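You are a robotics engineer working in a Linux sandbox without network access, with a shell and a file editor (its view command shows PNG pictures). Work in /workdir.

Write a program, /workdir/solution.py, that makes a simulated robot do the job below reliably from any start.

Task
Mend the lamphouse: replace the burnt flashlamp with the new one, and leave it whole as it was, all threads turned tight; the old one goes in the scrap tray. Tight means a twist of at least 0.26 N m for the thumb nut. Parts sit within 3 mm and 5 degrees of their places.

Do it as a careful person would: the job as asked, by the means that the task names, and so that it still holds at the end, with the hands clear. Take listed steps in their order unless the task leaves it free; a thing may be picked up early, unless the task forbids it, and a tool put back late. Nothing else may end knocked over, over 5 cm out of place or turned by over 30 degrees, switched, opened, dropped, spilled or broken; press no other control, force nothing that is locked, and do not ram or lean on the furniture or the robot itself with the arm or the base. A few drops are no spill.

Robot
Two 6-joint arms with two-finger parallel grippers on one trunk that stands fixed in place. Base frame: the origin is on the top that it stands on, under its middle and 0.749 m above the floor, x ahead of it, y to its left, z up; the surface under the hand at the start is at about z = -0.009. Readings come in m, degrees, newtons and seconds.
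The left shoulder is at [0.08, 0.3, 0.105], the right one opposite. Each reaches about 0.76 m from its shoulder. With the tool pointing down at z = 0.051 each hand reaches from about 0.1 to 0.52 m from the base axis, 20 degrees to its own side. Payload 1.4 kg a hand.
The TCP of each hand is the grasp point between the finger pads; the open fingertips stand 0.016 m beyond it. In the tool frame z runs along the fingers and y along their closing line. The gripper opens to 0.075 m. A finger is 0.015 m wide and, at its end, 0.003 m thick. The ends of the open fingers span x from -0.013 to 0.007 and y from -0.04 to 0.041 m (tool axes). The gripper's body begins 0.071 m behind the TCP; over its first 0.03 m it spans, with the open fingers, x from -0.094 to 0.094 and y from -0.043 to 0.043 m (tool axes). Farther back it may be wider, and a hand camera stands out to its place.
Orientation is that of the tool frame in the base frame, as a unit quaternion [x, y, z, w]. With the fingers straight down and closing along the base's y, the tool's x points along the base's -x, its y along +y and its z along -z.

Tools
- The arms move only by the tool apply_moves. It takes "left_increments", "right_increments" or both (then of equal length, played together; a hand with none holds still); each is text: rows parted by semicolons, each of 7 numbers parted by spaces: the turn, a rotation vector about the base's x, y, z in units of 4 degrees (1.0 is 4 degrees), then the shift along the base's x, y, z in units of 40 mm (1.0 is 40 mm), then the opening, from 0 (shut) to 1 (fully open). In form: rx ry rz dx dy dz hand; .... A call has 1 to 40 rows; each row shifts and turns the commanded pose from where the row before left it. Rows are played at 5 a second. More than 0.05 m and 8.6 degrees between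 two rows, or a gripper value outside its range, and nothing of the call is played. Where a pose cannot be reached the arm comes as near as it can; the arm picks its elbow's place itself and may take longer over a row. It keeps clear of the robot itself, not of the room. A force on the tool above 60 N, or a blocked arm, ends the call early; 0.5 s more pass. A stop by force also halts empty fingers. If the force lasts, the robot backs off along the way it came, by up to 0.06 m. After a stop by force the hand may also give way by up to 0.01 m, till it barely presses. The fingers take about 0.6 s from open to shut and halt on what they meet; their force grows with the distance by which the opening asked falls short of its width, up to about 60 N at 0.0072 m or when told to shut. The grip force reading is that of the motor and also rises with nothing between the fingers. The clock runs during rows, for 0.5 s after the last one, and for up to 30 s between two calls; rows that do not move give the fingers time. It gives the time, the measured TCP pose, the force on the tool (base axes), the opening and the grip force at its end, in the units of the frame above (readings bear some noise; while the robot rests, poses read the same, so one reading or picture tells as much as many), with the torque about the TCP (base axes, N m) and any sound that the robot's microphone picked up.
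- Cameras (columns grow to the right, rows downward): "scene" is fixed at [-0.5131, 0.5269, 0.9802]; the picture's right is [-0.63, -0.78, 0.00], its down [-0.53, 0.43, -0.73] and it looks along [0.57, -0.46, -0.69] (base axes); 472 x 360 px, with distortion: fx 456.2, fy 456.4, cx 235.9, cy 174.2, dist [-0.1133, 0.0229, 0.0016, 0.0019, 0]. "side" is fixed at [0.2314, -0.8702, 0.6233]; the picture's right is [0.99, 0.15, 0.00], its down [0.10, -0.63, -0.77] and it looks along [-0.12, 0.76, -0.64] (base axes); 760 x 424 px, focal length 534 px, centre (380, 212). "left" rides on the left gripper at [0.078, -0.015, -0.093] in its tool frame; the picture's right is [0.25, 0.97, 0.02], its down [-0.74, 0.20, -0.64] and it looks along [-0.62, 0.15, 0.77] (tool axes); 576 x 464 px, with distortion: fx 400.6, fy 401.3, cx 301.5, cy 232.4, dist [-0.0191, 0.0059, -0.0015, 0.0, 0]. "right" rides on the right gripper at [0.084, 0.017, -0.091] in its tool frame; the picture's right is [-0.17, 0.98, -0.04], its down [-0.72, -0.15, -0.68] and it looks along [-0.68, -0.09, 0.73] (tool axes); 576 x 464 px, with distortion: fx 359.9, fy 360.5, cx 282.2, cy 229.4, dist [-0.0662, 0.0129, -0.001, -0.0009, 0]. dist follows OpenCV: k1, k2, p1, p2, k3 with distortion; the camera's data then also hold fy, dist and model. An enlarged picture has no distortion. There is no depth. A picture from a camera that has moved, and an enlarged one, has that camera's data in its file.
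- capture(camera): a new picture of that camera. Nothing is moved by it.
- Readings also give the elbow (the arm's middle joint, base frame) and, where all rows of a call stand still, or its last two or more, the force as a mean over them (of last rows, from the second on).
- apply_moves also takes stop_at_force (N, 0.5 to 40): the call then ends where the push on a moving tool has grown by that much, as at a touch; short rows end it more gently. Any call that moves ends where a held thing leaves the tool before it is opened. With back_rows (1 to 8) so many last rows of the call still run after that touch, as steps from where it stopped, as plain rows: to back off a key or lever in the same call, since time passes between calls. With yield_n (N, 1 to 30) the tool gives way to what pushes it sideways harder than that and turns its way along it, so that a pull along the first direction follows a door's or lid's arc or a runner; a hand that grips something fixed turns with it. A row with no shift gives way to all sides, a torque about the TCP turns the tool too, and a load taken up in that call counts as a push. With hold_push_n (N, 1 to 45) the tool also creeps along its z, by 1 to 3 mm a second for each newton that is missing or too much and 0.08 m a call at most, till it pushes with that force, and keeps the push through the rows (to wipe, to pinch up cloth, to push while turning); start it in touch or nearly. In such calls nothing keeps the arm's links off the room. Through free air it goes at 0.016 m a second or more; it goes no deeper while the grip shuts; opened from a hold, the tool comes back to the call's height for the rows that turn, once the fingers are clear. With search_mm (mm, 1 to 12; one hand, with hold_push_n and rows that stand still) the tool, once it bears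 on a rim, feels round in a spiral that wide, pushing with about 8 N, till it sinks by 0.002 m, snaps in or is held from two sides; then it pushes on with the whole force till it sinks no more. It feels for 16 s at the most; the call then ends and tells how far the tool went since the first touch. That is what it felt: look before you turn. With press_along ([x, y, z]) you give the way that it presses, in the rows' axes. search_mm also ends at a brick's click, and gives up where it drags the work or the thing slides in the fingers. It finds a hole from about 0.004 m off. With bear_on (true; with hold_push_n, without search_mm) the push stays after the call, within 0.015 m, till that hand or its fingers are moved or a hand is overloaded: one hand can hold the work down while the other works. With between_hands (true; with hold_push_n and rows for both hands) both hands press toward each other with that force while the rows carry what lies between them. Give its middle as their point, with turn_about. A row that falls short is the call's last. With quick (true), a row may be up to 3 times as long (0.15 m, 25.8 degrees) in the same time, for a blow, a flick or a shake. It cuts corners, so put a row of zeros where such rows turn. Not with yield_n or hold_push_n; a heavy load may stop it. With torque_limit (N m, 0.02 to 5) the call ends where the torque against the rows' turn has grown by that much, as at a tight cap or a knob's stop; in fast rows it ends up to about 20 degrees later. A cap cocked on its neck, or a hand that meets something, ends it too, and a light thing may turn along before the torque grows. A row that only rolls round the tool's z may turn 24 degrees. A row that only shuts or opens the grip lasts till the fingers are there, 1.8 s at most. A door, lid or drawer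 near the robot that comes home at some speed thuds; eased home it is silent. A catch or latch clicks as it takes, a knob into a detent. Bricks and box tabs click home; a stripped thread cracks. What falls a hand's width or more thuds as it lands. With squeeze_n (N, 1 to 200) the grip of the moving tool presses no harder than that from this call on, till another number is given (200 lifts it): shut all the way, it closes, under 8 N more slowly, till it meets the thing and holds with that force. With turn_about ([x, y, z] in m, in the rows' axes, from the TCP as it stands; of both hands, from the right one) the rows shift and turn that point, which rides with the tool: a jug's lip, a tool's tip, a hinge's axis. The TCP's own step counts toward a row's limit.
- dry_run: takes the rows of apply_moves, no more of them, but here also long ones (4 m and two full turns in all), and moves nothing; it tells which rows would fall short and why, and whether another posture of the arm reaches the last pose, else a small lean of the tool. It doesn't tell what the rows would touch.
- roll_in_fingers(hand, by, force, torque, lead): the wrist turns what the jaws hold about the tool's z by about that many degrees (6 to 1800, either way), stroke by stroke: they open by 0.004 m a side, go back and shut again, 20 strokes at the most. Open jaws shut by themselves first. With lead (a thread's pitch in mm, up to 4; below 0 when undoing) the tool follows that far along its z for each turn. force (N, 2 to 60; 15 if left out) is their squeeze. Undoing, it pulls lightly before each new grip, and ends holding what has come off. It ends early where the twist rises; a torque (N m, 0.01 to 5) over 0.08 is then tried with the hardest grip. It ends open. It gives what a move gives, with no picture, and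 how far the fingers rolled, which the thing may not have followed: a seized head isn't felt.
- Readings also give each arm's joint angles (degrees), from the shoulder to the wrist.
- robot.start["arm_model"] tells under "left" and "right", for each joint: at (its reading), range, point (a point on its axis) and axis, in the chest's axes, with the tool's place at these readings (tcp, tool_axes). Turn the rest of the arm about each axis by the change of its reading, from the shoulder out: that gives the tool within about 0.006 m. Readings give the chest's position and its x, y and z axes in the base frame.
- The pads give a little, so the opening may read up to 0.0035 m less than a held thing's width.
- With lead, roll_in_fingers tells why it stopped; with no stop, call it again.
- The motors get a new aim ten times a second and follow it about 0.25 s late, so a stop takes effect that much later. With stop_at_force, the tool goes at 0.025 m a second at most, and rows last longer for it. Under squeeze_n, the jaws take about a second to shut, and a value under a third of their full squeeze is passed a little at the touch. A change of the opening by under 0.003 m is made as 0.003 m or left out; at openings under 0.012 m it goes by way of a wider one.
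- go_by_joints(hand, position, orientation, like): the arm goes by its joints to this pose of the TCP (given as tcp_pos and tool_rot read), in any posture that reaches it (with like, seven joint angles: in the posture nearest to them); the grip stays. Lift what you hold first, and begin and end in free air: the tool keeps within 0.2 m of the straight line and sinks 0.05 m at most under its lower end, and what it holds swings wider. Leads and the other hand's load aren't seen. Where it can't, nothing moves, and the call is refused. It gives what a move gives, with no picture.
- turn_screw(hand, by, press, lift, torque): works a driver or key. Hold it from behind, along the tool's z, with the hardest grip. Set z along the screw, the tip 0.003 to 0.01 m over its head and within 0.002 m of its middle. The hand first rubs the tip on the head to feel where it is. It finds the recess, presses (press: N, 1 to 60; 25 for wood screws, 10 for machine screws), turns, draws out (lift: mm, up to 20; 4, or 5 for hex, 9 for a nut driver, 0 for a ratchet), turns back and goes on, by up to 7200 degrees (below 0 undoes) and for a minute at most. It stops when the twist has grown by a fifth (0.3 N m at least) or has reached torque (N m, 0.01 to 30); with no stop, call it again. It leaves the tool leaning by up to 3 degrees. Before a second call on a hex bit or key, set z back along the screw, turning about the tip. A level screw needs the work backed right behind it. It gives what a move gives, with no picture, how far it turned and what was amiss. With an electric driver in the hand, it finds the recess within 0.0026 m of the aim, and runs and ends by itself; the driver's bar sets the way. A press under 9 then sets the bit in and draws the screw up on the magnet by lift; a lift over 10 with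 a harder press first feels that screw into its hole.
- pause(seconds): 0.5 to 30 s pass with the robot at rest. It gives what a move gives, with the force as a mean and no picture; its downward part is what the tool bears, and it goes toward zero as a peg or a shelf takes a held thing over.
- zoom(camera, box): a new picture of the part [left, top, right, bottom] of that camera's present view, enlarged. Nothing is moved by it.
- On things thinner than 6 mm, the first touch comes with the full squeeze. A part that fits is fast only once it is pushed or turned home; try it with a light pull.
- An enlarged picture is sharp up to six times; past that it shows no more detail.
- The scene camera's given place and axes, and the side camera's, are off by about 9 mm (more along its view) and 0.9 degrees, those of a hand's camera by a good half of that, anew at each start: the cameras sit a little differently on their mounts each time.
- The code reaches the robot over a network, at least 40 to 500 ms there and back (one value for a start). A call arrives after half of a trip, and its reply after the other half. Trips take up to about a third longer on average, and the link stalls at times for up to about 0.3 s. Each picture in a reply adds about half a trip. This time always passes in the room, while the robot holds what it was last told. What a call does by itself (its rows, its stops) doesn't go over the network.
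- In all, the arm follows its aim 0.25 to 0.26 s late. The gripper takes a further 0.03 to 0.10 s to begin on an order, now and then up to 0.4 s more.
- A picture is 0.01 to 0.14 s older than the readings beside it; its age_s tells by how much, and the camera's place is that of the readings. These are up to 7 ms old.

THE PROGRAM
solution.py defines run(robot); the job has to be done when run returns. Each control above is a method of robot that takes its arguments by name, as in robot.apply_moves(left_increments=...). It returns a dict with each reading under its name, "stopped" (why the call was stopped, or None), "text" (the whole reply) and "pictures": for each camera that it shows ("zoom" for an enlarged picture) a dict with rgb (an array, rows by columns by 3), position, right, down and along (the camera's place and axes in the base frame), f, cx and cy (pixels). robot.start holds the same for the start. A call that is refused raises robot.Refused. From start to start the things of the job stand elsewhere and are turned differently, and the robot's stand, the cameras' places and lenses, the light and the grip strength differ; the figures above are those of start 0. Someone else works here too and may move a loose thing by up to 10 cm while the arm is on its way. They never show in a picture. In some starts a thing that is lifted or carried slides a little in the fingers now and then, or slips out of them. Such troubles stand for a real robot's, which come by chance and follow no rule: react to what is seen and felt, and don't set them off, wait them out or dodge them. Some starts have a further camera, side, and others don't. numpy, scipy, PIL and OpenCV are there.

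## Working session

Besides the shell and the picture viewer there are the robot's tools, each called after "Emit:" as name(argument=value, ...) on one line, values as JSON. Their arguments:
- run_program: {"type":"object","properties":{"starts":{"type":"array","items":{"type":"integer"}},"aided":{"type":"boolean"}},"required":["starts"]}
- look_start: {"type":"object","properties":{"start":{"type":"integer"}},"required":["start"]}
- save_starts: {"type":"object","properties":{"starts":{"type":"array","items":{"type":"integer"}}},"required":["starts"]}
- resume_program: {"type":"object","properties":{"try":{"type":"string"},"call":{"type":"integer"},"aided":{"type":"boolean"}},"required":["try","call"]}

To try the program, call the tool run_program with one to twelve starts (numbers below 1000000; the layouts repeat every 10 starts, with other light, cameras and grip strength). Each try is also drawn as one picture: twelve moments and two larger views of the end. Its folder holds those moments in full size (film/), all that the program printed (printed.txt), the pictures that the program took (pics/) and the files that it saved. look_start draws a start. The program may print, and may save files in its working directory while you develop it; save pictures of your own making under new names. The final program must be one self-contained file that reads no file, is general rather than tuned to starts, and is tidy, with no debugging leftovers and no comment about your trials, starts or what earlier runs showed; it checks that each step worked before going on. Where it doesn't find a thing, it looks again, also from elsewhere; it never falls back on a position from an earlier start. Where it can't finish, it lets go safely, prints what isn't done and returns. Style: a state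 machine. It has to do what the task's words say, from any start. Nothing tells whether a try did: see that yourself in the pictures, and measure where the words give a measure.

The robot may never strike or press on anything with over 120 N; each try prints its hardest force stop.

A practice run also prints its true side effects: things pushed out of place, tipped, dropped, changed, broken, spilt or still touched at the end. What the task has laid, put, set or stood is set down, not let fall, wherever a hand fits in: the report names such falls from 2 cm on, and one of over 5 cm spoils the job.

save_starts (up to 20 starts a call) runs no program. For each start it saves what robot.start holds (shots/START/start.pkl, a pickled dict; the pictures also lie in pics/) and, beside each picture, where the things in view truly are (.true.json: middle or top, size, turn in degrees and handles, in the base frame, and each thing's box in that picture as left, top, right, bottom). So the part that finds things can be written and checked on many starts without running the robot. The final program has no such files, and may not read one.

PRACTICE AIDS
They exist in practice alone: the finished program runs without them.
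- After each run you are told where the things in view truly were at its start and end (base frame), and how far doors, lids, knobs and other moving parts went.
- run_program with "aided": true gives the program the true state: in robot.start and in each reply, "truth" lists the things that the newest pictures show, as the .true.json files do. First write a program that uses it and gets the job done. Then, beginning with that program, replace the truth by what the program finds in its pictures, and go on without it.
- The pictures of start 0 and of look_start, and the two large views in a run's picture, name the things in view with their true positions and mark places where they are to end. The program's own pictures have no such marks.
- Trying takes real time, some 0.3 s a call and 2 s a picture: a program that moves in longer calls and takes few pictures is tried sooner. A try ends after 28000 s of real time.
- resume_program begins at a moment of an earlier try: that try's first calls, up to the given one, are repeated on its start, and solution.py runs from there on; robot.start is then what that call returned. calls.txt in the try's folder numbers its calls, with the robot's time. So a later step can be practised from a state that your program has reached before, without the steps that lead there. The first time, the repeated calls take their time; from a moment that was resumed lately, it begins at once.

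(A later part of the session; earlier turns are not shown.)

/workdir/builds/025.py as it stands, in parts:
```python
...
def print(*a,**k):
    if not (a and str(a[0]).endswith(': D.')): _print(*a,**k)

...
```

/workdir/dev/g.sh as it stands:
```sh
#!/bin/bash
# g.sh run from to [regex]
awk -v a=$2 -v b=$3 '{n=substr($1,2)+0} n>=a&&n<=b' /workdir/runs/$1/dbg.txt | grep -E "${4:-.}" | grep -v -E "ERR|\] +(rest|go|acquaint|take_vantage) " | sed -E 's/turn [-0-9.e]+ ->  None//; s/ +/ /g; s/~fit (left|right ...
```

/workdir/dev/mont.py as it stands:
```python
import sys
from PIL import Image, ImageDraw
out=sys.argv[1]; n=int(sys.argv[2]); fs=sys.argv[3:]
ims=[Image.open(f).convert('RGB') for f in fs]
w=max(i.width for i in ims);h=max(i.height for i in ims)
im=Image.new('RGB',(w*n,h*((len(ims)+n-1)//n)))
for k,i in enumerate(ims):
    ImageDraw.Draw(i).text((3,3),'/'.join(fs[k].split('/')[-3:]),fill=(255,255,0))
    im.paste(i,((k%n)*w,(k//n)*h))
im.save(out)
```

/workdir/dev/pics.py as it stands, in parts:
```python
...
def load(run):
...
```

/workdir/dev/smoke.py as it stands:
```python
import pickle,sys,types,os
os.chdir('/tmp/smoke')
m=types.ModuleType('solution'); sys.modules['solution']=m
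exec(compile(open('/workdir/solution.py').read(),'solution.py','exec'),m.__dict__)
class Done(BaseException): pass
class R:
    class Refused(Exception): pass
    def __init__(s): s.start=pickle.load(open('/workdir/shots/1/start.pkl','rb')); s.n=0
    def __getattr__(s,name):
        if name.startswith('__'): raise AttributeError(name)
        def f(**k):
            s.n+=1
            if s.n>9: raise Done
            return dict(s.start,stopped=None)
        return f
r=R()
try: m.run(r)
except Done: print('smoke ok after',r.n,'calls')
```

```bash
cd /workdir; cat dev/pics.py dev/replay.py; cat src/55_view.py; bash dev/g.sh 025_start49 380 408 | cut -c1-200 | grep -v "~fit"
```

```text
# python3 dev/pics.py run ncols call... : montage of the program's pictures by my call number
import sys,glob,pickle,json,re,numpy as np,cv2
sys.path.insert(0,'/workdir/dev')
def load(run):
    run=glob.glob(f'/workdir/runs/{run}')[0]; L=pickle.load(open(run+'/log.pkl','rb'))
    fs=sorted(glob.glob(run+'/pics/*.png'),key=lambda f:int(re.search(r'/(\d+)_[a-z]+\.png',f).group(1)))
    js=[json.load(open(f[:-3]+'json')) for f in fs]; k=0; first=int(re.match(r'\[(\d+)',open(run+'/dbg.txt').read()).group(1)); n0=0 if first<=5 else first; files={}
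    for n,(name,kw,r) in enumerate(L):
        for c,d in (r.get('pictures') or {}).items():
            if not n: continue
            j=next((j for j in range(k,len(fs)) if fs[j].endswith(c+'.png') and np.allclose(js[j]['position'],d['position']) and js[j]['cx']==d['cx'] and js[j].get('age_s')==d.get('age_s')),None)
            if j is not None: files[n+n0]=fs[j]; k=j+1
    return run,L,files,n0
if __name__=='__main__':
    from viz import sheet
    run,L,files,n0=load(sys.argv[1]); ims=[]
    for n in map(int,sys.argv[3:]):
        n=min(files,key=lambda m:abs(m-n)); im=cv2.imread(files[n])[:,:,::-1].copy(); im=cv2.resize(im,(576,464)) if im.shape[1]>600 else im; cv2.putText(im,str(n),(3,14),0,.5,(255,255,0)); ims.append(im)
    sheet(ims,int(sys.argv[2]),'/workdir/view/m.png')
# python3 dev/replay.py run ncols call... : replays the run's own build offline, draws the last fit of each call
import os; os.environ['DBG']='/tmp/dbg.txt'
from pics import *
from viz import *
class Done(BaseException): pass
class Replay:
    class Refused(Exception): pass
    def __init__(s,L,files,n0,n,last): s.L,s.files,s.n0,s.n,s.end=L,files,n0,n,last; s.start=L[n-n0][2]
    def __getattr__(s,name):
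        if name.startswith('__'): raise AttributeError(name)
        def f(**kw):
            s.n+=1
            if s.n>s.end or s.n-s.n0>=len(s.L): raise Done
            nm,k,r=s.L[s.n-s.n0]; assert nm==name,(s.n,nm,name)
            if 'refused' in r: raise s.Refused(r['refused'])
            r=dict(r)
            if r.get('pictures'): r['pictures']={c:dict(d,rgb=cv2.imread(s.files[s.n])[:,:,::-1]) for c,d in r['pictures'].items()}
            return r
        return f
def replay(run,first,last,overlay=None,new=False):
    run,L,files,n0=load(run); G={'__name__':'solution'}
    src=''.join(open(f).read() for f in sorted(glob.glob('/workdir/src/*.py'))+['/workdir/dev/hooks.py']) if new else open('/workdir/builds/%s.py'%os.path.basename(run)[:3]).read()
    exec(compile(src,'build','exec'),G)
    st=max(n for n in (int(re.search(r'state(\d+)',f).group(1)) for f in glob.glob(run+'/state*.pkl')) if n<first)
    rb=G['Rec'](Replay(L,files,n0,st,last)); G['NCALL'][0]=st; job=G['load_state'](rb,open(f'{run}/state{st}.pkl','rb').read())
    if overlay: G['OVERLAY'][0]=lambda p,m,tag: overlay(G['NCALL'][0],p,m,tag)
    try: job.run()
    except Done: pass
    return G,job
if __name__=='__main__':
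    want=list(map(int,sys.argv[3:])); got={}
    def ov(n,p,m,tag):
        if n in want and m.x is not None:
            key=list(m.tally)[0].name; d=got.setdefault((n,id(p)),{})
            if key not in d or m.merit()>d[key][3]+3: d[key]=(p,m.lines,tag,m.merit())
    if os.path.exists('/workdir/view/m.png'): os.remove('/workdir/view/m.png')
    allw=want
    for w in allw:
        want=[w]
        try: replay(sys.argv[1],w,w,ov,bool(os.environ.get('NEW')))
        except AssertionError as e: print('diverged',e)
    k=float(os.environ.get('K',1))
    sheet([draw(list(d.values())[0][0],[l for v in d.values() for l in v[1]],k*576/list(d.values())[0][0].size[0],label=f'{n} '+' '.join(v[2] for v in d.values())) for (n,_),d in got.items()],int(sys.argv[2]),'/workdir/view/m.png')
# ----------------------------------------------------------------------------- seeking things in a picture

CELL = 0.004
CHART = np.stack(np.meshgrid(np.arange(-0.1, 0.55, CELL), np.arange(-0.65, 0.65, CELL), 0, indexing="ij"), -1)[:, :, 0]


def peaks(score, least, size, count=3):
    """The indices of the highest summits."""
    at = np.argwhere((score == ndimage.maximum_filter(score, size)) & (score > least))
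    return at[np.argsort(-score[tuple(at.T)])[:count]]


class View:
    """A picture, read as a chart of the table."""

    def __init__(self, room, camera, points=None):
        self.room, self.camera, self.picture = room, camera, camera.shoot(points)

    def chart(self, height, skip=()):
        """The colours at this height over the table, and where nothing known but skip hides them."""
        T = self.camera.pose()
        points = apply(self.room.belief.pose(), CHART + height * EZ)
        local = apply(inv(T), points)
        pixels = self.picture.project(local)
        shown = self.picture.shows(pixels) & (local[..., 2] > 0.03)
        rays, distance = unit(local[shown]), norm(local[shown])
        screens = [(thing.solid, inv(T) @ thing.placed()) for thing in self.room.screens(skip)]
        clear = first_hit(screens, rays)[0] > distance + 0.03
        for arm in [arm for arm in self.room.arms if arm is not self.camera.arm]:
            for centre in apply(inv(T), np.vstack([arm.limb(arm.q, link, 8) for link in (1, 2)])):
                along = np.clip(rays @ centre, 0, distance)
                clear &= centre @ centre - along * (2 * rays @ centre - along) > 0.045 ** 2
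        shown[shown] = clear
        return self.picture.colours(pixels), shown

    def bare(self):
        """Where the chart shows the bare table."""
        rgb, shown = self.chart(0)
        shown &= self.room.among_things()
        if shown.sum() < 500:
            return np.zeros_like(shown)
        tone = np.log((rgb + 5) / (np.percentile(rgb[shown], 60, axis=0) + 5))
        rough = ndimage.morphological_gradient(tone.mean(-1), 3)
        return shown & (np.ptp(tone, axis=-1) < 0.2) & (np.abs(tone.mean(-1) + 0.15) < 0.5) & (rough < 0.3)

    def guesses(self, thing):
        """Scores and poses on the table where the picture shows something like the thing's mark."""
        if thing.mark is None:
            return self.leaflet_guesses()
        stuff, length, width, height = thing.mark
        rgb, shown = self.chart(height * MM, self.room.pile(thing))
        like = looks_like(rgb, stuff) * shown
        if stuff in (PLAIN, DARK):
            around = cv2.medianBlur(np.clip(rgb, 0, 255).astype(np.uint8), 15).astype(float)
            like *= ramp(norm(rgb - around) / (norm(around) + 10), 0.06, 0.2 if stuff == PLAIN else 0.5)
        yaws = thing.heading + np.arange(-90, 90, 6) * DEG
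        patch = np.moveaxis(np.mgrid[-30:31, -30:31, 0:1], 0, -1)[:, :, 0] * CELL / MM
        score = []
        for yaw in yaws:
            beyond = (np.abs(patch @ rot(EZ * yaw))[..., :2] - np.array([length, width]) * thing.scale() / 2).max(-1)
            inside, ring = ramp(beyond, 2, -2), (beyond > 7) & (beyond < 18)
            score.append((cv2.filter2D(like, -1, 1.4 * inside - ring) - cv2.filter2D(0.4 * shown, -1, inside))
                         / inside.sum())
        best = np.max(score, 0)
        return [(best[i, j], flat(CHART[i, j] + thing.lift(), yaws[np.array(score)[:, i, j].argmax()]))
                for i, j in peaks(best, 0.12, 9)]

    def leaflet_guesses(self):
        """Scores and poses on the table where the picture shows something like the leaflet's print."""
        back = inv(self.camera.pose()) @ self.room.belief.pose()
        square = 0.015 * self.picture.focal[0] / norm(apply(back, (0.35, 0, 0.1)))
        grey = self.picture.rgb.min(2) + 10
        ink = 1 - grey / cv2.morphologyEx(grey, cv2.MORPH_CLOSE, np.ones((int(4.5 * square),) * 2))
        if self.camera.arm:
            ink[self.room.blind_spots(self.camera.arm)] = 0.1
        ink = cv2.GaussianBlur(ink, (0, 0), 0.35 * square)
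        printed = np.float32([[int(digit) for digit in row] for row in LEAFLET_INK.replace(".", "0").split()])
        printed = cv2.resize(printed, None, fx=2, fy=2)
        across, yaws, ranges = np.arange(-700, 700, 7.5), np.arange(-134, -45, 4) * DEG, np.arange(0.2, 0.52, 0.012)
        strip = on_leaflet(across, np.arange(296, 0, -7.5)[:, None]) * MM
        score = np.zeros((len(yaws), len(ranges), len(across) - printed.shape[1] + 1))
        for i, j in np.ndindex(score.shape[:2]):
            T = back @ spin(EZ, yaws[i]) @ pose(EY * ranges[j])
            if inv(T)[1, 3] < 0:
                pixels = self.picture.project(apply(T, strip)).astype(np.float32)
                seen = cv2.remap(ink, pixels, None, cv2.INTER_LINEAR, borderValue=0.1)
                score[i, j] = cv2.matchTemplate(seen, printed, cv2.TM_CCOEFF_NORMED)[0]
        return [(score[i, j, k], spin(EZ, yaws[i]) @ pose(((across[k] + 206) * MM, ranges[j], 0)))
                for i, j, k in peaks(score, 0.35, 5)]


[380] ~ 0.04 z=0.2 d=10.9mm/0.0 | nut=0.04/30
[380] ~ 0.03 z=0.1 d=6.2mm/0.0 | nut=0.03/28
[380] ~ 0.12 z=0.2 d=10.9mm/1.2 | nut=0.12/33
[380] ~ 0.09 z=0.4 d=8.3mm/3.5 | nut=0.09/33
[380] ~ 0.08 z=2.3 d=25.1mm/22.6 | nut=0.08/34
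[380] ~ 0.04 z=1.1 d=12.1mm/10.7 | nut=0.04/33
[380] ~ 0.08 z=0.5 d=4.5mm/5.1 | nut=0.08/34
[380] ~ 0.12 z=1.8 d=12.5mm/18.0 | nut=0.12/33
[380] ~ 0.09 z=0.3 d=15.2mm/0.3 | nut=0.09/33
[380] ~ 0.06 z=1.2 d=36.9mm/11.4 | nut=0.06/32
[380] ~ 0.01 z=0.2 d=8.5mm/1.4 | nut=0.01/33
[380] ~ 0.08 z=0.6 d=17.5mm/5.0 | nut=0.08/35
[380] ~ 0.09 z=0.3 d=16.4mm/1.1 | nut=0.09/31
[380] ~ 0.12 z=0.6 d=9.9mm/4.9 | nut=0.12/35
[380] ~ 0.07 z=0.2 d=7.6mm/2.2 | nut=0.07/31
[380] ~ 0.03 z=0.4 d=17.3mm/3.1 | nut=0.03/34
[380] ~ 0.04 z=0.4 d=9.0mm/3.1 | nut=0.04/29
[380] ~ 0.04 z=1.1 d=15.5mm/10.6 | nut=0.04/34
[380] ~ 0.02 z=0.4 d=16.0mm/3.6 | nut=0.02/31
[380] ~ 0.04 z=1.9 d=13.1mm/18.7 | nut=0.04/34
[380] ~ 0.08 z=0.4 d=18.3mm/1.6 | nut=0.08/30
[380] ~ 0.22 z=1.1 d=29.4mm/10.3 | nut=0.22/34
[380] ~ 0.06 z=1.0 d=20.4mm/10.1 | nut=0.06/34
[380] ~ 0.11 z=1.4 d=18.4mm/14.3 | nut=0.11/34
[380] ~ 0.05 z=0.3 d=14.8mm/1.9 | nut=0.05/33
[380] ~ 0.14 z=0.6 d=3.4mm/5.3 | nut=0.14/34
[380] study L first_thumb_nut -> False tilt 90 at [169. 334. 10.] TRUE tilt 90 d [61. 9. 3.]
[380] overview
[389] ~ 0.69 z=0.2 d=12.9mm/0.0 | nut=0.69/8
[389] ~ 0.62 z=0.5 d=25.4mm/0.0 | nut=0.62/7
[389] ~ 0.42 z=0.8 d=109.7mm/8.0 | nut=0.42/7
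[389] ~ 0.25 z=0.7 d=77.4mm/6.0 | nut=0.25/9
[389] ~ 0.16 z=0.3 d=46.0mm/2.6 | nut=0.16/7
[389] ~ 0.00 z=0.0 d=0.0mm/0.0 | 
[389] ~ 0.20 z=0.5 d=68.5mm/4.5 | nut=0.20/8
[389] ~ 0.40 z=0.5 d=46.4mm/3.3 | nut=0.40/8
[389] ~ 0.36 z=0.4 d=38.0mm/1.8 | nut=0.36/9
[389] ~ 0.33 z=0.5 d=50.3mm/3.3 | nut=0.33/8
[389] ~ 0.19 z=0.4 d=22.5mm/0.6 | nut=0.19/8
[389] ~ 0.25 z=0.6 d=74.9mm/5.2 | nut=0.25/9
[389] ~ 0.46 z=0.5 d=48.9mm/3.5 | nut=0.46/9
[389] ~ 0.45 z=0.4 d=28.7mm/1.7 | nut=0.45/8
[389] ~ 0.33 z=0.5 d=53.0mm/3.7 | nut=0.33/8
[389] ~ 0.20 z=0.4 d=21.0mm/0.5 | nut=0.20/8
[389] ~ 0.58 z=0.6 d=90.7mm/6.1 | nut=0.58/7
[389] ~ 0.29 z=1.4 d=202.2mm/13.9 | nut=0.29/7
[389] ~ 0.41 z=1.0 d=135.6mm/9.4 | nut=0.41/8
[389] ~ 0.41 z=0.3 d=34.4mm/2.4 | nut=0.41/7
[389] ~ 0.35 z=0.8 d=100.3mm/7.4 | nut=0.35/6
[389] ~ 0.50 z=0.4 d=25.0mm/0.4 | nut=0.50/8
[389] ~ 0.76 z=0.3 d=28.4mm/1.4 | nut=0.76/7
[389] ~ 0.38 z=0.4 d=40.2mm/3.2 | nut=0.38/9
[389] ~ 0.39 z=0.4 d=36.8mm/3.0 | nut=0.39/7
[389] ~ 0.45 z=0.9 d=107.5mm/7.6 | nut=0.45/8
[389] ~ 0.37 z=0.2 d=9.8mm/0.0 | nut=0.37/8
[389] ~ 0.61 z=0.5 d=31.8mm/0.0 | nut=0.61/7
[389] ~ 0.17 z=0.5 d=55.2mm/2.8 | nut=0.17/9
[389] ~ 0.07 z=0.4 d=24.0mm/1.8 | nut=0.07/9
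[389] ~ 0.23 z=0.4 d=32.4mm/1.0 | nut=0.23/9
[389] ~ 0.26 z=0.7 d=76.8mm/5.8 | nut=0.26/9
[389] ~ 0.23 z=0.5 d=27.2mm/1.8 | nut=0.23/8
[389] ~ 0.27 z=0.4 d=45.8mm/2.4 | nut=0.27/9
[389] ~ 0.14 z=0.3 d=17.4mm/0.9 | nut=0.14/9
[389] ~ 0.22 z=0.7 d=88.5mm/4.8 | nut=0.22/7
[389] ~ 0.28 z=0.8 d=88.6mm/5.8 | nut=0.28/8
[389] ~ 0.31 z=0.5 d=35.2mm/0.6 | nut=0.31/7
[389] ~ 0.31 z=0.9 d=136.0mm/8.3 | nut=0.31/8
[389] ~ 0.11 z=0.3 d=24.3mm/0.6 | nut=0.11/7
[389] ~ 0.11 z=0.9 d=90.9mm/8.0 | nut=0.11/8
[389] ~ 0.17 z=0.4 d=43.0mm/1.8 | nut=0.17/8
[389] ~ 0.46 z=0.6 d=81.9mm/5.4 | nut=0.46/7
[389] ~ 0.22 z=0.7 d=60.7mm/3.4 | nut=0.22/8
[389] ~ 0.43 z=0.9 d=120.0mm/8.7 | nut=0.43/7
[389] ~ 0.17 z=0.2 d=27.8mm/1.9 | nut=0.17/9
[389] ~ 0.51 z=0.3 d=17.3mm/0.6 | nut=0.51/7
[389] ~ 0.29 z=0.7 d=66.6mm/5.0 | nut=0.29/8
[389] ~ 0.21 z=1.1 d=154.1mm/10.4 | nut=0.21/7
[389] ~ 0.23 z=0.5 d=26.7mm/0.1 | nut=0.23/6
[389] ~ 0.19 z=0.7 d=58.4mm/3.9 | nut=0.19/8
[389] ~ 0.31 z=0.5 d=37.4mm/3.3 | nut=0.31/9
[389] spot first_thumb_nut -> (array([ 492.4, -597.8, -0. ]), 27)
[396] ~ 0.15 z=0.4 d=15.9mm/0.1 | nut=0.15/33
[396] ~ 0.16 z=1.0 d=21.3mm/0.5 | nut=0.16/31
[396] ~ 0.20 z=1.3 d=25.1mm/9.2 | nut=0.20/35
[396] ~ 0.11 z=1.4 d=41.9mm/10.2 | nut=0.11/33
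[396] ~ 0.14 z=0.5 d=19.5mm/2.0 | nut=0.14/35
[396] ~ 0.17 z=0.6 d=19.3mm/0.5 | nut=0.17/33
[396] ~ 0.13 z=1.3 d=45.0mm/11.7 | nut=0.13/35
[396] ~ 0.19 z=0.8 d=9.2mm/7.1 | nut=0.19/35
[396] ~ 0.18 z=0.5 d=13.3mm/4.8 | nut=0.18/34
[396] ~ 0.10 z=2.1 d=33.5mm/4.3 | nut=0.10/35
[396] ~ 0.27 z=0.6 d=22.0mm/4.1 | nut=0.27/32
[396] ~ 0.01 z=0.5 d=8.4mm/2.7 | nut=0.01/34
[396] ~ 0.20 z=1.1 d=27.1mm/10.4 | nut=0.20/23
[396] ~ 0.26 z=0.5 d=22.9mm/3.6 | nut=0.26/36
[396] ~ 0.01 z=0.2 d=11.2mm/0.4 | nut=0.01/29
[396] ~ 0.01 z=0.5 d=17.3mm/4.9 | nut=0.01/35
[396] ~ 0.05 z=0.3 d=13.9mm/2.4 | nut=0.05/33
[396] ~ 0.19 z=1.0 d=23.9mm/3.4 | nut=0.19/34
[396] ~ 0.10 z=0.5 d=17.2mm/3.6 | nut=0.10/36
[396] ~ 0.09 z=0.4 d=14.8mm/0.4 | nut=0.09/37
[396] ~ 0.03 z=1.8 d=46.5mm/17.9 | nut=0.03/35
[396] ~ 0.09 z=2.0 d=65.9mm/20.2 | nut=0.09/35
[396] ~ 0.20 z=0.6 d=18.7mm/4.5 | nut=0.20/35
[396] ~ 0.10 z=1.1 d=32.4mm/10.4 | nut=0.10/34
[396] ~ 0.23 z=1.7 d=58.1mm/16.4 | nut=0.23/35
[396] ~ 0.23 z=0.6 d=25.1mm/5.1 | nut=0.23/33
[400] ~ 0.12 z=0.6 d=11.1mm/0.5 | nut=0.12/33
[400] ~ 0.18 z=1.2 d=14.2mm/0.9 | nut=0.18/32
[400] ~ 0.20 z=2.9 d=25.3mm/10.2 | nut=0.20/37
[400] ~ 0.11 z=0.7 d=8.6mm/6.1 | nut=0.11/34
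[400] ~ 0.18 z=1.8 d=14.2mm/3.7 | nut=0.18/36
[400] ~ 0.13 z=1.4 d=19.4mm/10.8 | nut=0.13/33
[400] ~ 0.10 z=0.4 d=16.5mm/3.4 | nut=0.10/35
[400] ~ 0.13 z=1.5 d=23.3mm/1.3 | nut=0.13/32
[400] ~ 0.11 z=1.0 d=15.6mm/8.5 | nut=0.11/35
[400] ~ 0.10 z=1.0 d=7.9mm/5.5 | nut=0.10/33
[400] ~ 0.19 z=0.5 d=24.2mm/3.6 | nut=0.19/34
[400] ~ 0.09 z=1.6 d=26.0mm/14.6 | nut=0.09/34
[400] ~ 0.27 z=1.7 d=51.8mm/16.9 | nut=0.27/32
[400] ~ 0.09 z=0.9 d=13.6mm/5.9 | nut=0.09/36
[400] ~ 0.21 z=0.6 d=22.2mm/0.9 | nut=0.21/31
[400] ~ 0.11 z=0.9 d=6.1mm/7.3 | nut=0.11/34
[400] ~ 0.08 z=0.7 d=7.2mm/4.7 | nut=0.08/25
[400] ~ 0.16 z=1.7 d=43.8mm/17.3 | nut=0.16/33
[400] ~ 0.19 z=1.2 d=22.0mm/11.4 | nut=0.19/26
[400] ~ 0.09 z=1.4 d=25.8mm/1.9 | nut=0.09/33
[400] ~ 0.16 z=0.6 d=12.7mm/5.8 | nut=0.16/32
[400] ~ 0.08 z=1.3 d=23.7mm/12.1 | nut=0.08/34
[400] ~ 0.21 z=1.1 d=17.9mm/10.0 | nut=0.21/33
[400] ~ 0.06 z=1.4 d=25.0mm/7.2 | nut=0.06/35
[400] ~ 0.17 z=2.0 d=40.2mm/18.1 | nut=0.17/35
[400] ~ 0.33 z=0.5 d=3.8mm/3.9 | nut=0.33/34
[404] ~ 0.10 z=1.2 d=17.3mm/0.9 | nut=0.10/32
[404] ~ 0.19 z=1.0 d=26.9mm/0.7 | nut=0.19/30
[404] ~ 0.25 z=1.3 d=28.4mm/11.2 | nut=0.25/34
[404] ~ 0.11 z=0.6 d=10.2mm/0.5 | nut=0.11/33
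[404] ~ 0.17 z=0.9 d=22.3mm/5.0 | nut=0.17/34
[404] ~ 0.13 z=1.6 d=30.3mm/11.2 | nut=0.13/31
[404] ~ 0.19 z=2.1 d=27.1mm/11.8 | nut=0.19/34
[404] ~ 0.14 z=2.2 d=24.9mm/16.0 | nut=0.14/32
[404] ~ 0.07 z=1.3 d=36.4mm/9.4 | nut=0.07/34
[404] ~ 0.09 z=1.4 d=41.6mm/13.5 | nut=0.09/32
[404] ~ 0.09 z=0.3 d=8.8mm/1.9 | nut=0.09/33
[404] ~ 0.15 z=1.2 d=27.7mm/11.5 | nut=0.15/33
[404] ~ 0.27 z=0.4 d=20.7mm/0.1 | nut=0.27/33
[404] ~ 0.08 z=0.5 d=22.9mm/0.8 | nut=0.08/33
[404] ~ 0.04 z=0.2 d=8.0mm/0.6 | nut=0.04/32
[404] ~ 0.18 z=1.6 d=19.4mm/2.1 | nut=0.18/34
[404] ~ 0.08 z=1.7 d=11.6mm/2.2 | nut=0.08/30
[404] ~ 0.16 z=1.3 d=19.9mm/5.8 | nut=0.16/36
[404] ~ 0.11 z=0.8 d=16.1mm/0.8 | nut=0.11/16
[404] ~ 0.15 z=2.0 d=27.6mm/14.4 | nut=0.15/32
[404] ~ 0.13 z=1.1 d=15.8mm/1.7 | nut=0.13/30
[404] ~ 0.07 z=0.8 d=17.7mm/5.3 | nut=0.07/35
[404] ~ 0.12 z=0.7 d=26.4mm/5.7 | nut=0.12/33
[404] ~ 0.08 z=1.8 d=24.0mm/16.3 | nut=0.08/33
[404] ~ 0.20 z=0.9 d=25.9mm/8.3 | nut=0.20/33
[404] ~ 0.08 z=2.1 d=25.7mm/7.0 | nut=0.08/32
[404] study R first_thumb_nut -> False tilt 41 at [ 495. -603. 6.] TRUE tilt 90 d [ 488. -802. -1.]
[406] ! apply_moves {'stopped': 'stopped in row 14 (right hand): the arm was blocked (hand on something outside); the commanded po
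[406] TROUBLE the right hand was stopped: stopped in row 14 (right hand): the arm was blocked (hand on something outside); the com
[406] ===== 4 take off the first thumb nut failures 2 scale 1.066
[406] back_off L
[407] ! apply_moves {'stops so far': 1}
[407] back_off R
[408] ! apply_moves {'stops so far': 1}
[408] find first_thumb_nut
```

View /workdir/runs/025_start49/film.png

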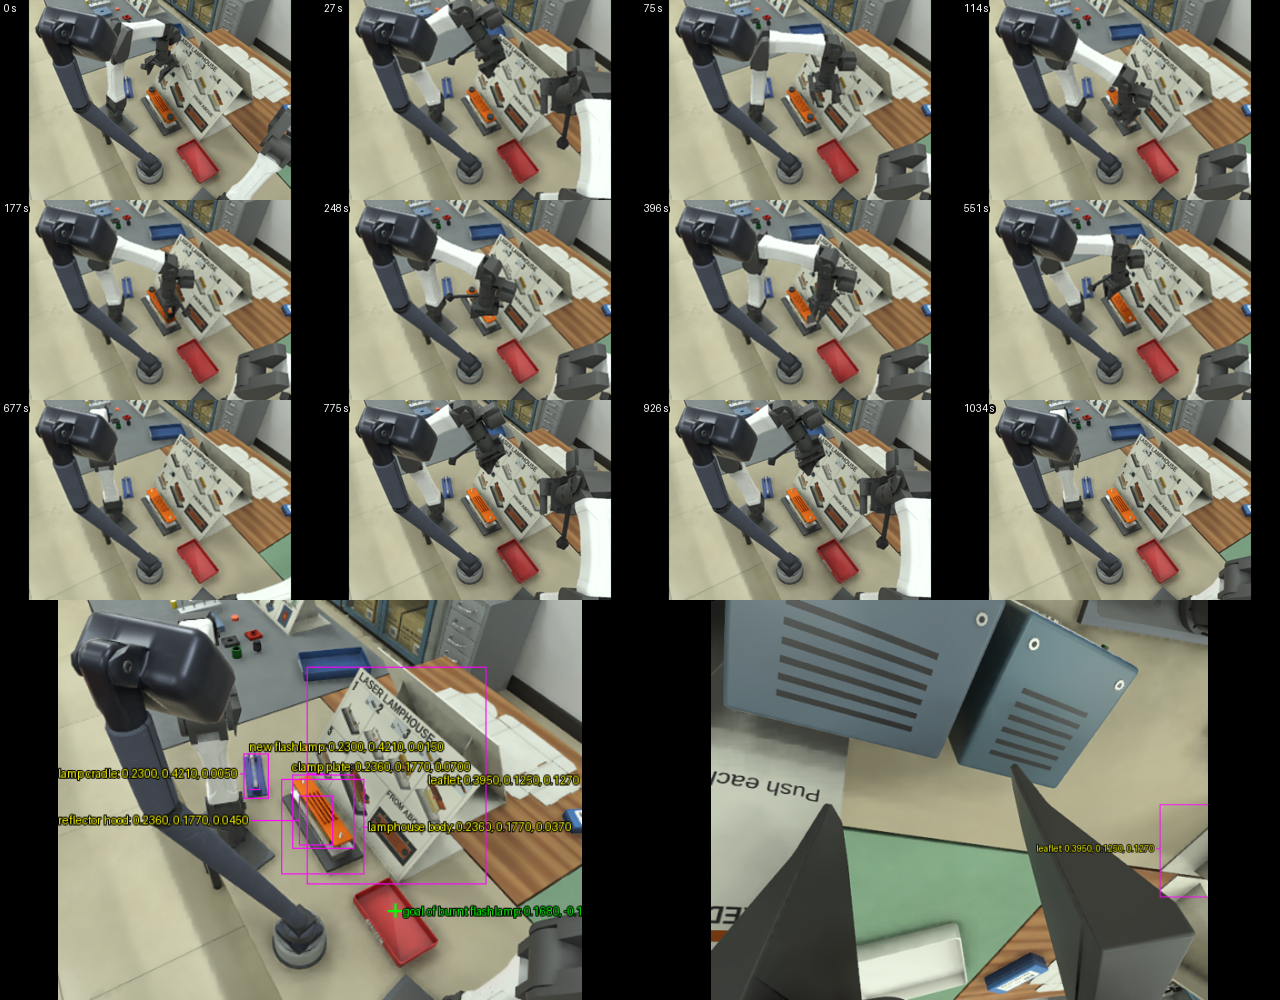

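```bash
cd /workdir
cat dev/g.sh; python3 - <<'E'
import json,glob,collections
for L in range(10):
    seen={}
    for k in range(L,40,10):
        for f in glob.glob(f'/workdir/shots/{k}/pics/*.true.json'):
            d=json.load(open(f)); d=d if isinstance(d,list) else d.get('things',d)
            for t in d:
                c=t.get('centre') or t.get('top'); s=t.get('size')
                if c and s and c[2]+s[2]/2>0.07 and c[0]<0.75: seen.setdefault((t['name'],round(c[0],1),round(c[1],1)),(c,s,t.get('yaw')))
    print(L,'; '.join(f"{n[0]} {[round(x,2) for x in v[0]]} {[round(x,2) for x in v[1]]} {v[2]}" for n,v in seen.items() if n[0] not in('thumb nut','clamp plate','lamphouse body')))
E
```

```text
#!/bin/bash
# g.sh run from to [regex]
awk -v a=$2 -v b=$3 '{n=substr($1,2)+0} n>=a&&n<=b' /workdir/runs/$1/dbg.txt | grep -E "${4:-.}" | grep -v -E "ERR|\] +(rest|go|acquaint|take_vantage) " | sed -E 's/turn [-0-9.e]+ ->  None//; s/ +/ /g; s/~fit (left|right)/~/; s/ [0-9]+s\]/]/' | cut -c1-${W:-130}Traceback (most recent call last):
  File "<stdin>", line 9, in <module>
IndexError: list index out of range
```

```bash
cd /workdir; rm -f view/m.png; ls shots/*/pics/*side.png | head -30 | tr '\n' ' '; python3 dev/pics.py 025_start49 3 396 400 404 386 387 388
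```

```text
shots/0/pics/000_side.png shots/1/pics/000_side.png shots/10/pics/000_side.png shots/11/pics/000_side.png shots/12/pics/000_side.png shots/13/pics/000_side.png shots/14/pics/000_side.png shots/15/pics/000_side.png shots/16/pics/000_side.png shots/17/pics/000_side.png shots/18/pics/000_side.png shots/19/pics/000_side.png shots/2/pics/000_side.png shots/20/pics/000_side.png shots/21/pics/000_side.png shots/22/pics/000_side.png shots/23/pics/000_side.png shots/24/pics/000_side.png shots/25/pics/000_side.png shots/26/pics/000_side.png shots/27/pics/000_side.png shots/28/pics/000_side.png shots/29/pics/000_side.png shots/3/pics/000_side.png shots/30/pics/000_side.png shots/31/pics/000_side.png shots/32/pics/000_side.png shots/33/pics/000_side.png shots/34/pics/000_side.png shots/35/pics/000_side.png 
```

View /workdir/view/m.png

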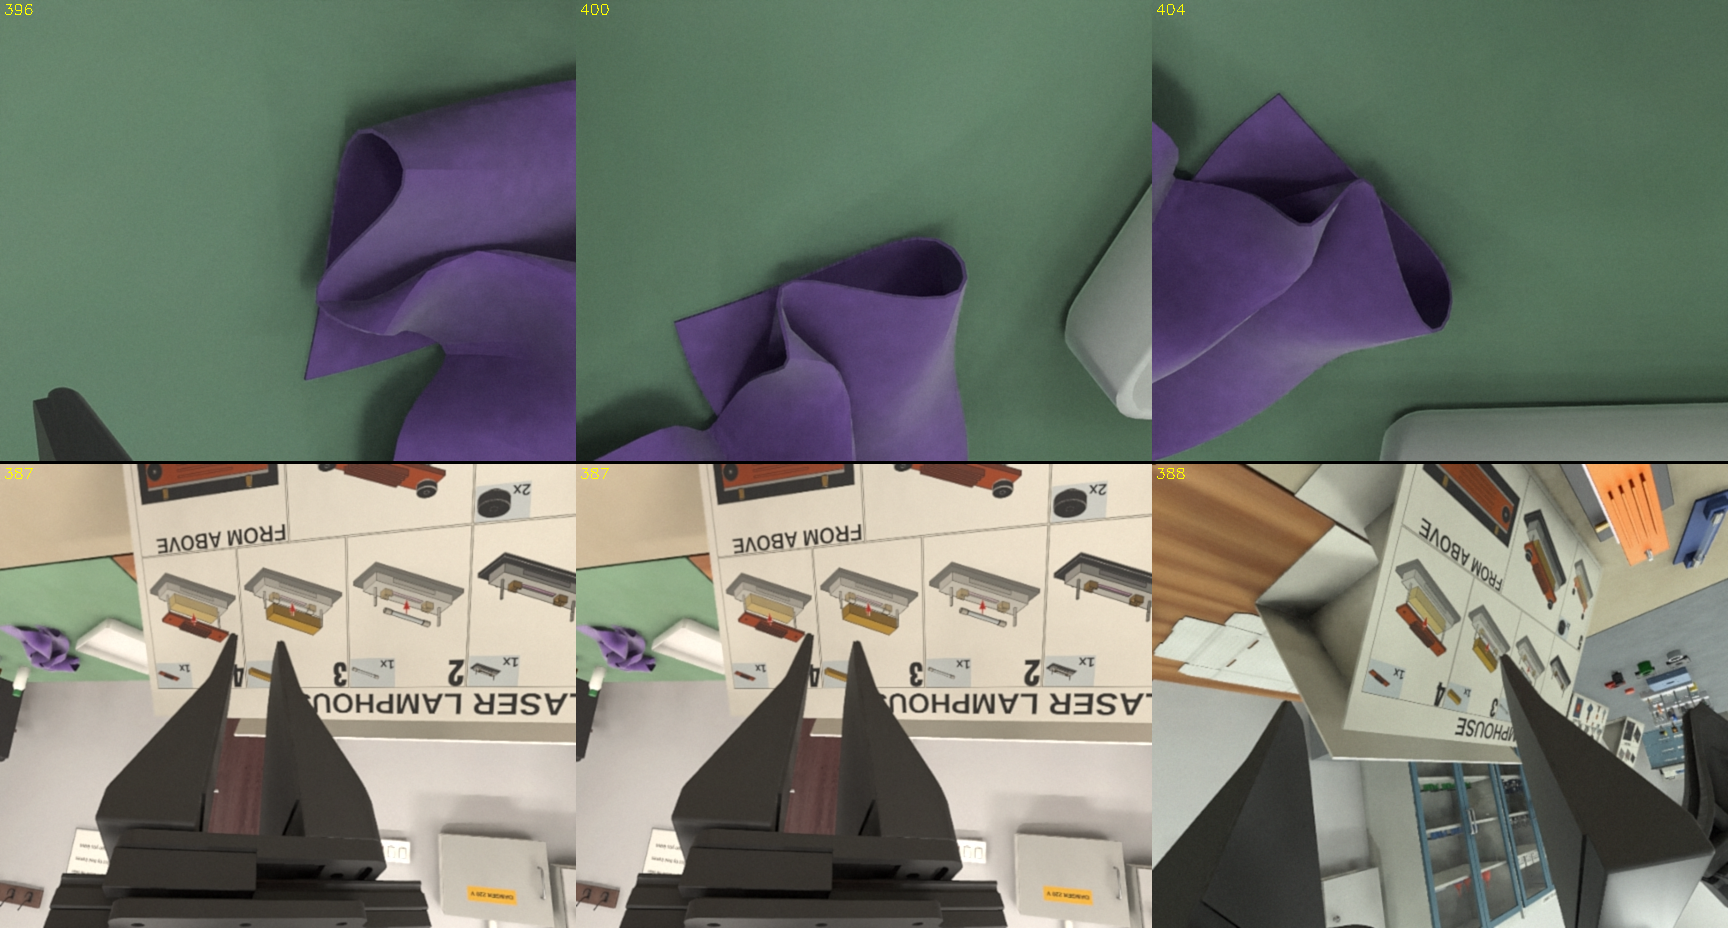

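```bash
cd /workdir; python3 - <<'E'
import json,glob,collections
for L in range(10):
    seen={}
    for k in range(L,40,10):
        for f in glob.glob(f'/workdir/shots/{k}/pics/*.true.json'):
            d=json.load(open(f)); d=d if isinstance(d,list) else d.get('things',d)
            for t in d:
                c=t.get('centre') or t.get('top'); s=t.get('size')
                if c and s and len(s)==3 and c[2]+s[2]/2>0.06 and c[0]<0.75: seen.setdefault((t['name'],round(c[0],1),round(c[1],1)),(c,s,t.get('yaw')))
    print(L,'; '.join(f"{n[0]} {[round(x,2) for x in v[0]]} {[round(x,2) for x in v[1]]} {v[2]}" for n,v in seen.items() if n[0] not in('thumb nut','clamp plate','lamphouse body','reflector hood')))
import pickle
seen={}
for n,kw,r in pickle.load(open('runs/025_start49/log.pkl','rb')):
    for t in r.get('truth',[]):
        c=t.get('centre'); s=t.get('size')
        if c and s and len(s)==3 and c[2]+s[2]/2>0.05: seen[(t['name'],round(c[0],1),round(c[1],1))]=(c,s,t.get('yaw'))
for k,v in seen.items(): print(k[0],v)
L=pickle.load(open('runs/025_start49/log.pkl','rb'))
for n in (404,406,478,583): print(n,L[n][2].get('right_tcp_pos'),L[n][2].get('right_joint angles'),L[n][2].get('right_force'))
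E
rm -f view/m.png; python3 dev/mont.py view/m.png 2 shots/9/pics/000_side.png shots/1/pics/000_side.png shots/0/pics/000_side.png shots/4/pics/000_side.png
```

```text
0 leaflet [0.38, -0.07, 0.12] [0.42, 0.19, 0.27] -81.0; leaflet [0.57, 0.01, 0.12] [0.42, 0.19, 0.27] 99.0
1 leaflet [0.38, 0.16, 0.12] [0.42, 0.19, 0.27] -102.0; leaflet [0.58, 0.18, 0.12] [0.42, 0.19, 0.27] 78.0
2 leaflet [0.35, -0.03, 0.13] [0.42, 0.19, 0.27] -81.0; leaflet [0.54, 0.05, 0.13] [0.42, 0.19, 0.27] 99.0
3 leaflet [0.39, 0.1, 0.13] [0.42, 0.19, 0.27] -101.0; leaflet [0.59, 0.12, 0.13] [0.42, 0.19, 0.27] 79.0
4 
5 leaflet [0.38, 0.08, 0.13] [0.42, 0.19, 0.27] -92.0; leaflet [0.58, 0.13, 0.13] [0.42, 0.19, 0.27] 88.0
6 leaflet [0.4, 0.09, 0.13] [0.42, 0.19, 0.27] -101.0; leaflet [0.6, 0.1, 0.13] [0.42, 0.19, 0.27] 79.0
7 leaflet [0.37, 0.06, 0.12] [0.42, 0.19, 0.27] -91.0; leaflet [0.57, 0.11, 0.12] [0.42, 0.19, 0.27] 89.0
8 leaflet [0.38, 0.04, 0.13] [0.42, 0.19, 0.27] -96.0; leaflet [0.58, 0.08, 0.13] [0.42, 0.19, 0.27] 84.0
9 leaflet [0.4, 0.12, 0.13] [0.42, 0.19, 0.27] -105.0; leaflet [0.6, 0.13, 0.13] [0.42, 0.19, 0.27] 75.0
lamphouse body ([0.236, 0.177, 0.037], [0.246, 0.096, 0.086], -107.0)
reflector hood ([0.236, 0.177, 0.045], [0.152, 0.036, 0.03], -107.0)
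clamp plate ([0.236, 0.177, 0.07], [0.214, 0.047, 0.019], -107.0)
thumb nut ([0.264, 0.263, 0.109], [0.029, 0.029, 0.017], 23.0)
thumb nut ([0.208, 0.091, 0.107], [0.029, 0.029, 0.017], -11.0)
leaflet ([0.395, 0.125, 0.127], [0.42, 0.193, 0.265], -105.0)
leaflet ([0.601, 0.127, 0.127], [0.42, 0.193, 0.265], 75.0)
thumb nut ([0.124, 0.113, 0.096], [0.029, 0.029, 0.017], -41.0)
thumb nut ([0.18, 0.299, 0.096], [0.029, 0.029, 0.017], -30.0)
404 None None None
406 [0.3088, -0.6032, 0.1915] [-52.7, 2.1, 0.0, 92.8, 47.5, 80.6, -16.9] [-1.0, 1.0, -1.0]
478 [0.3226, -0.6173, 0.2011] [-53.5, 0.8, 0.0, 95.6, 39.0, 78.2, -14.8] [1.1, -0.8, 0.8]
583 [0.1489, -0.5427, 0.1568] [-62.9, 4.7, 0.0, 92.4, 89.8, 85.9, -82.0] [1.1, 0.3, -0.9]
```

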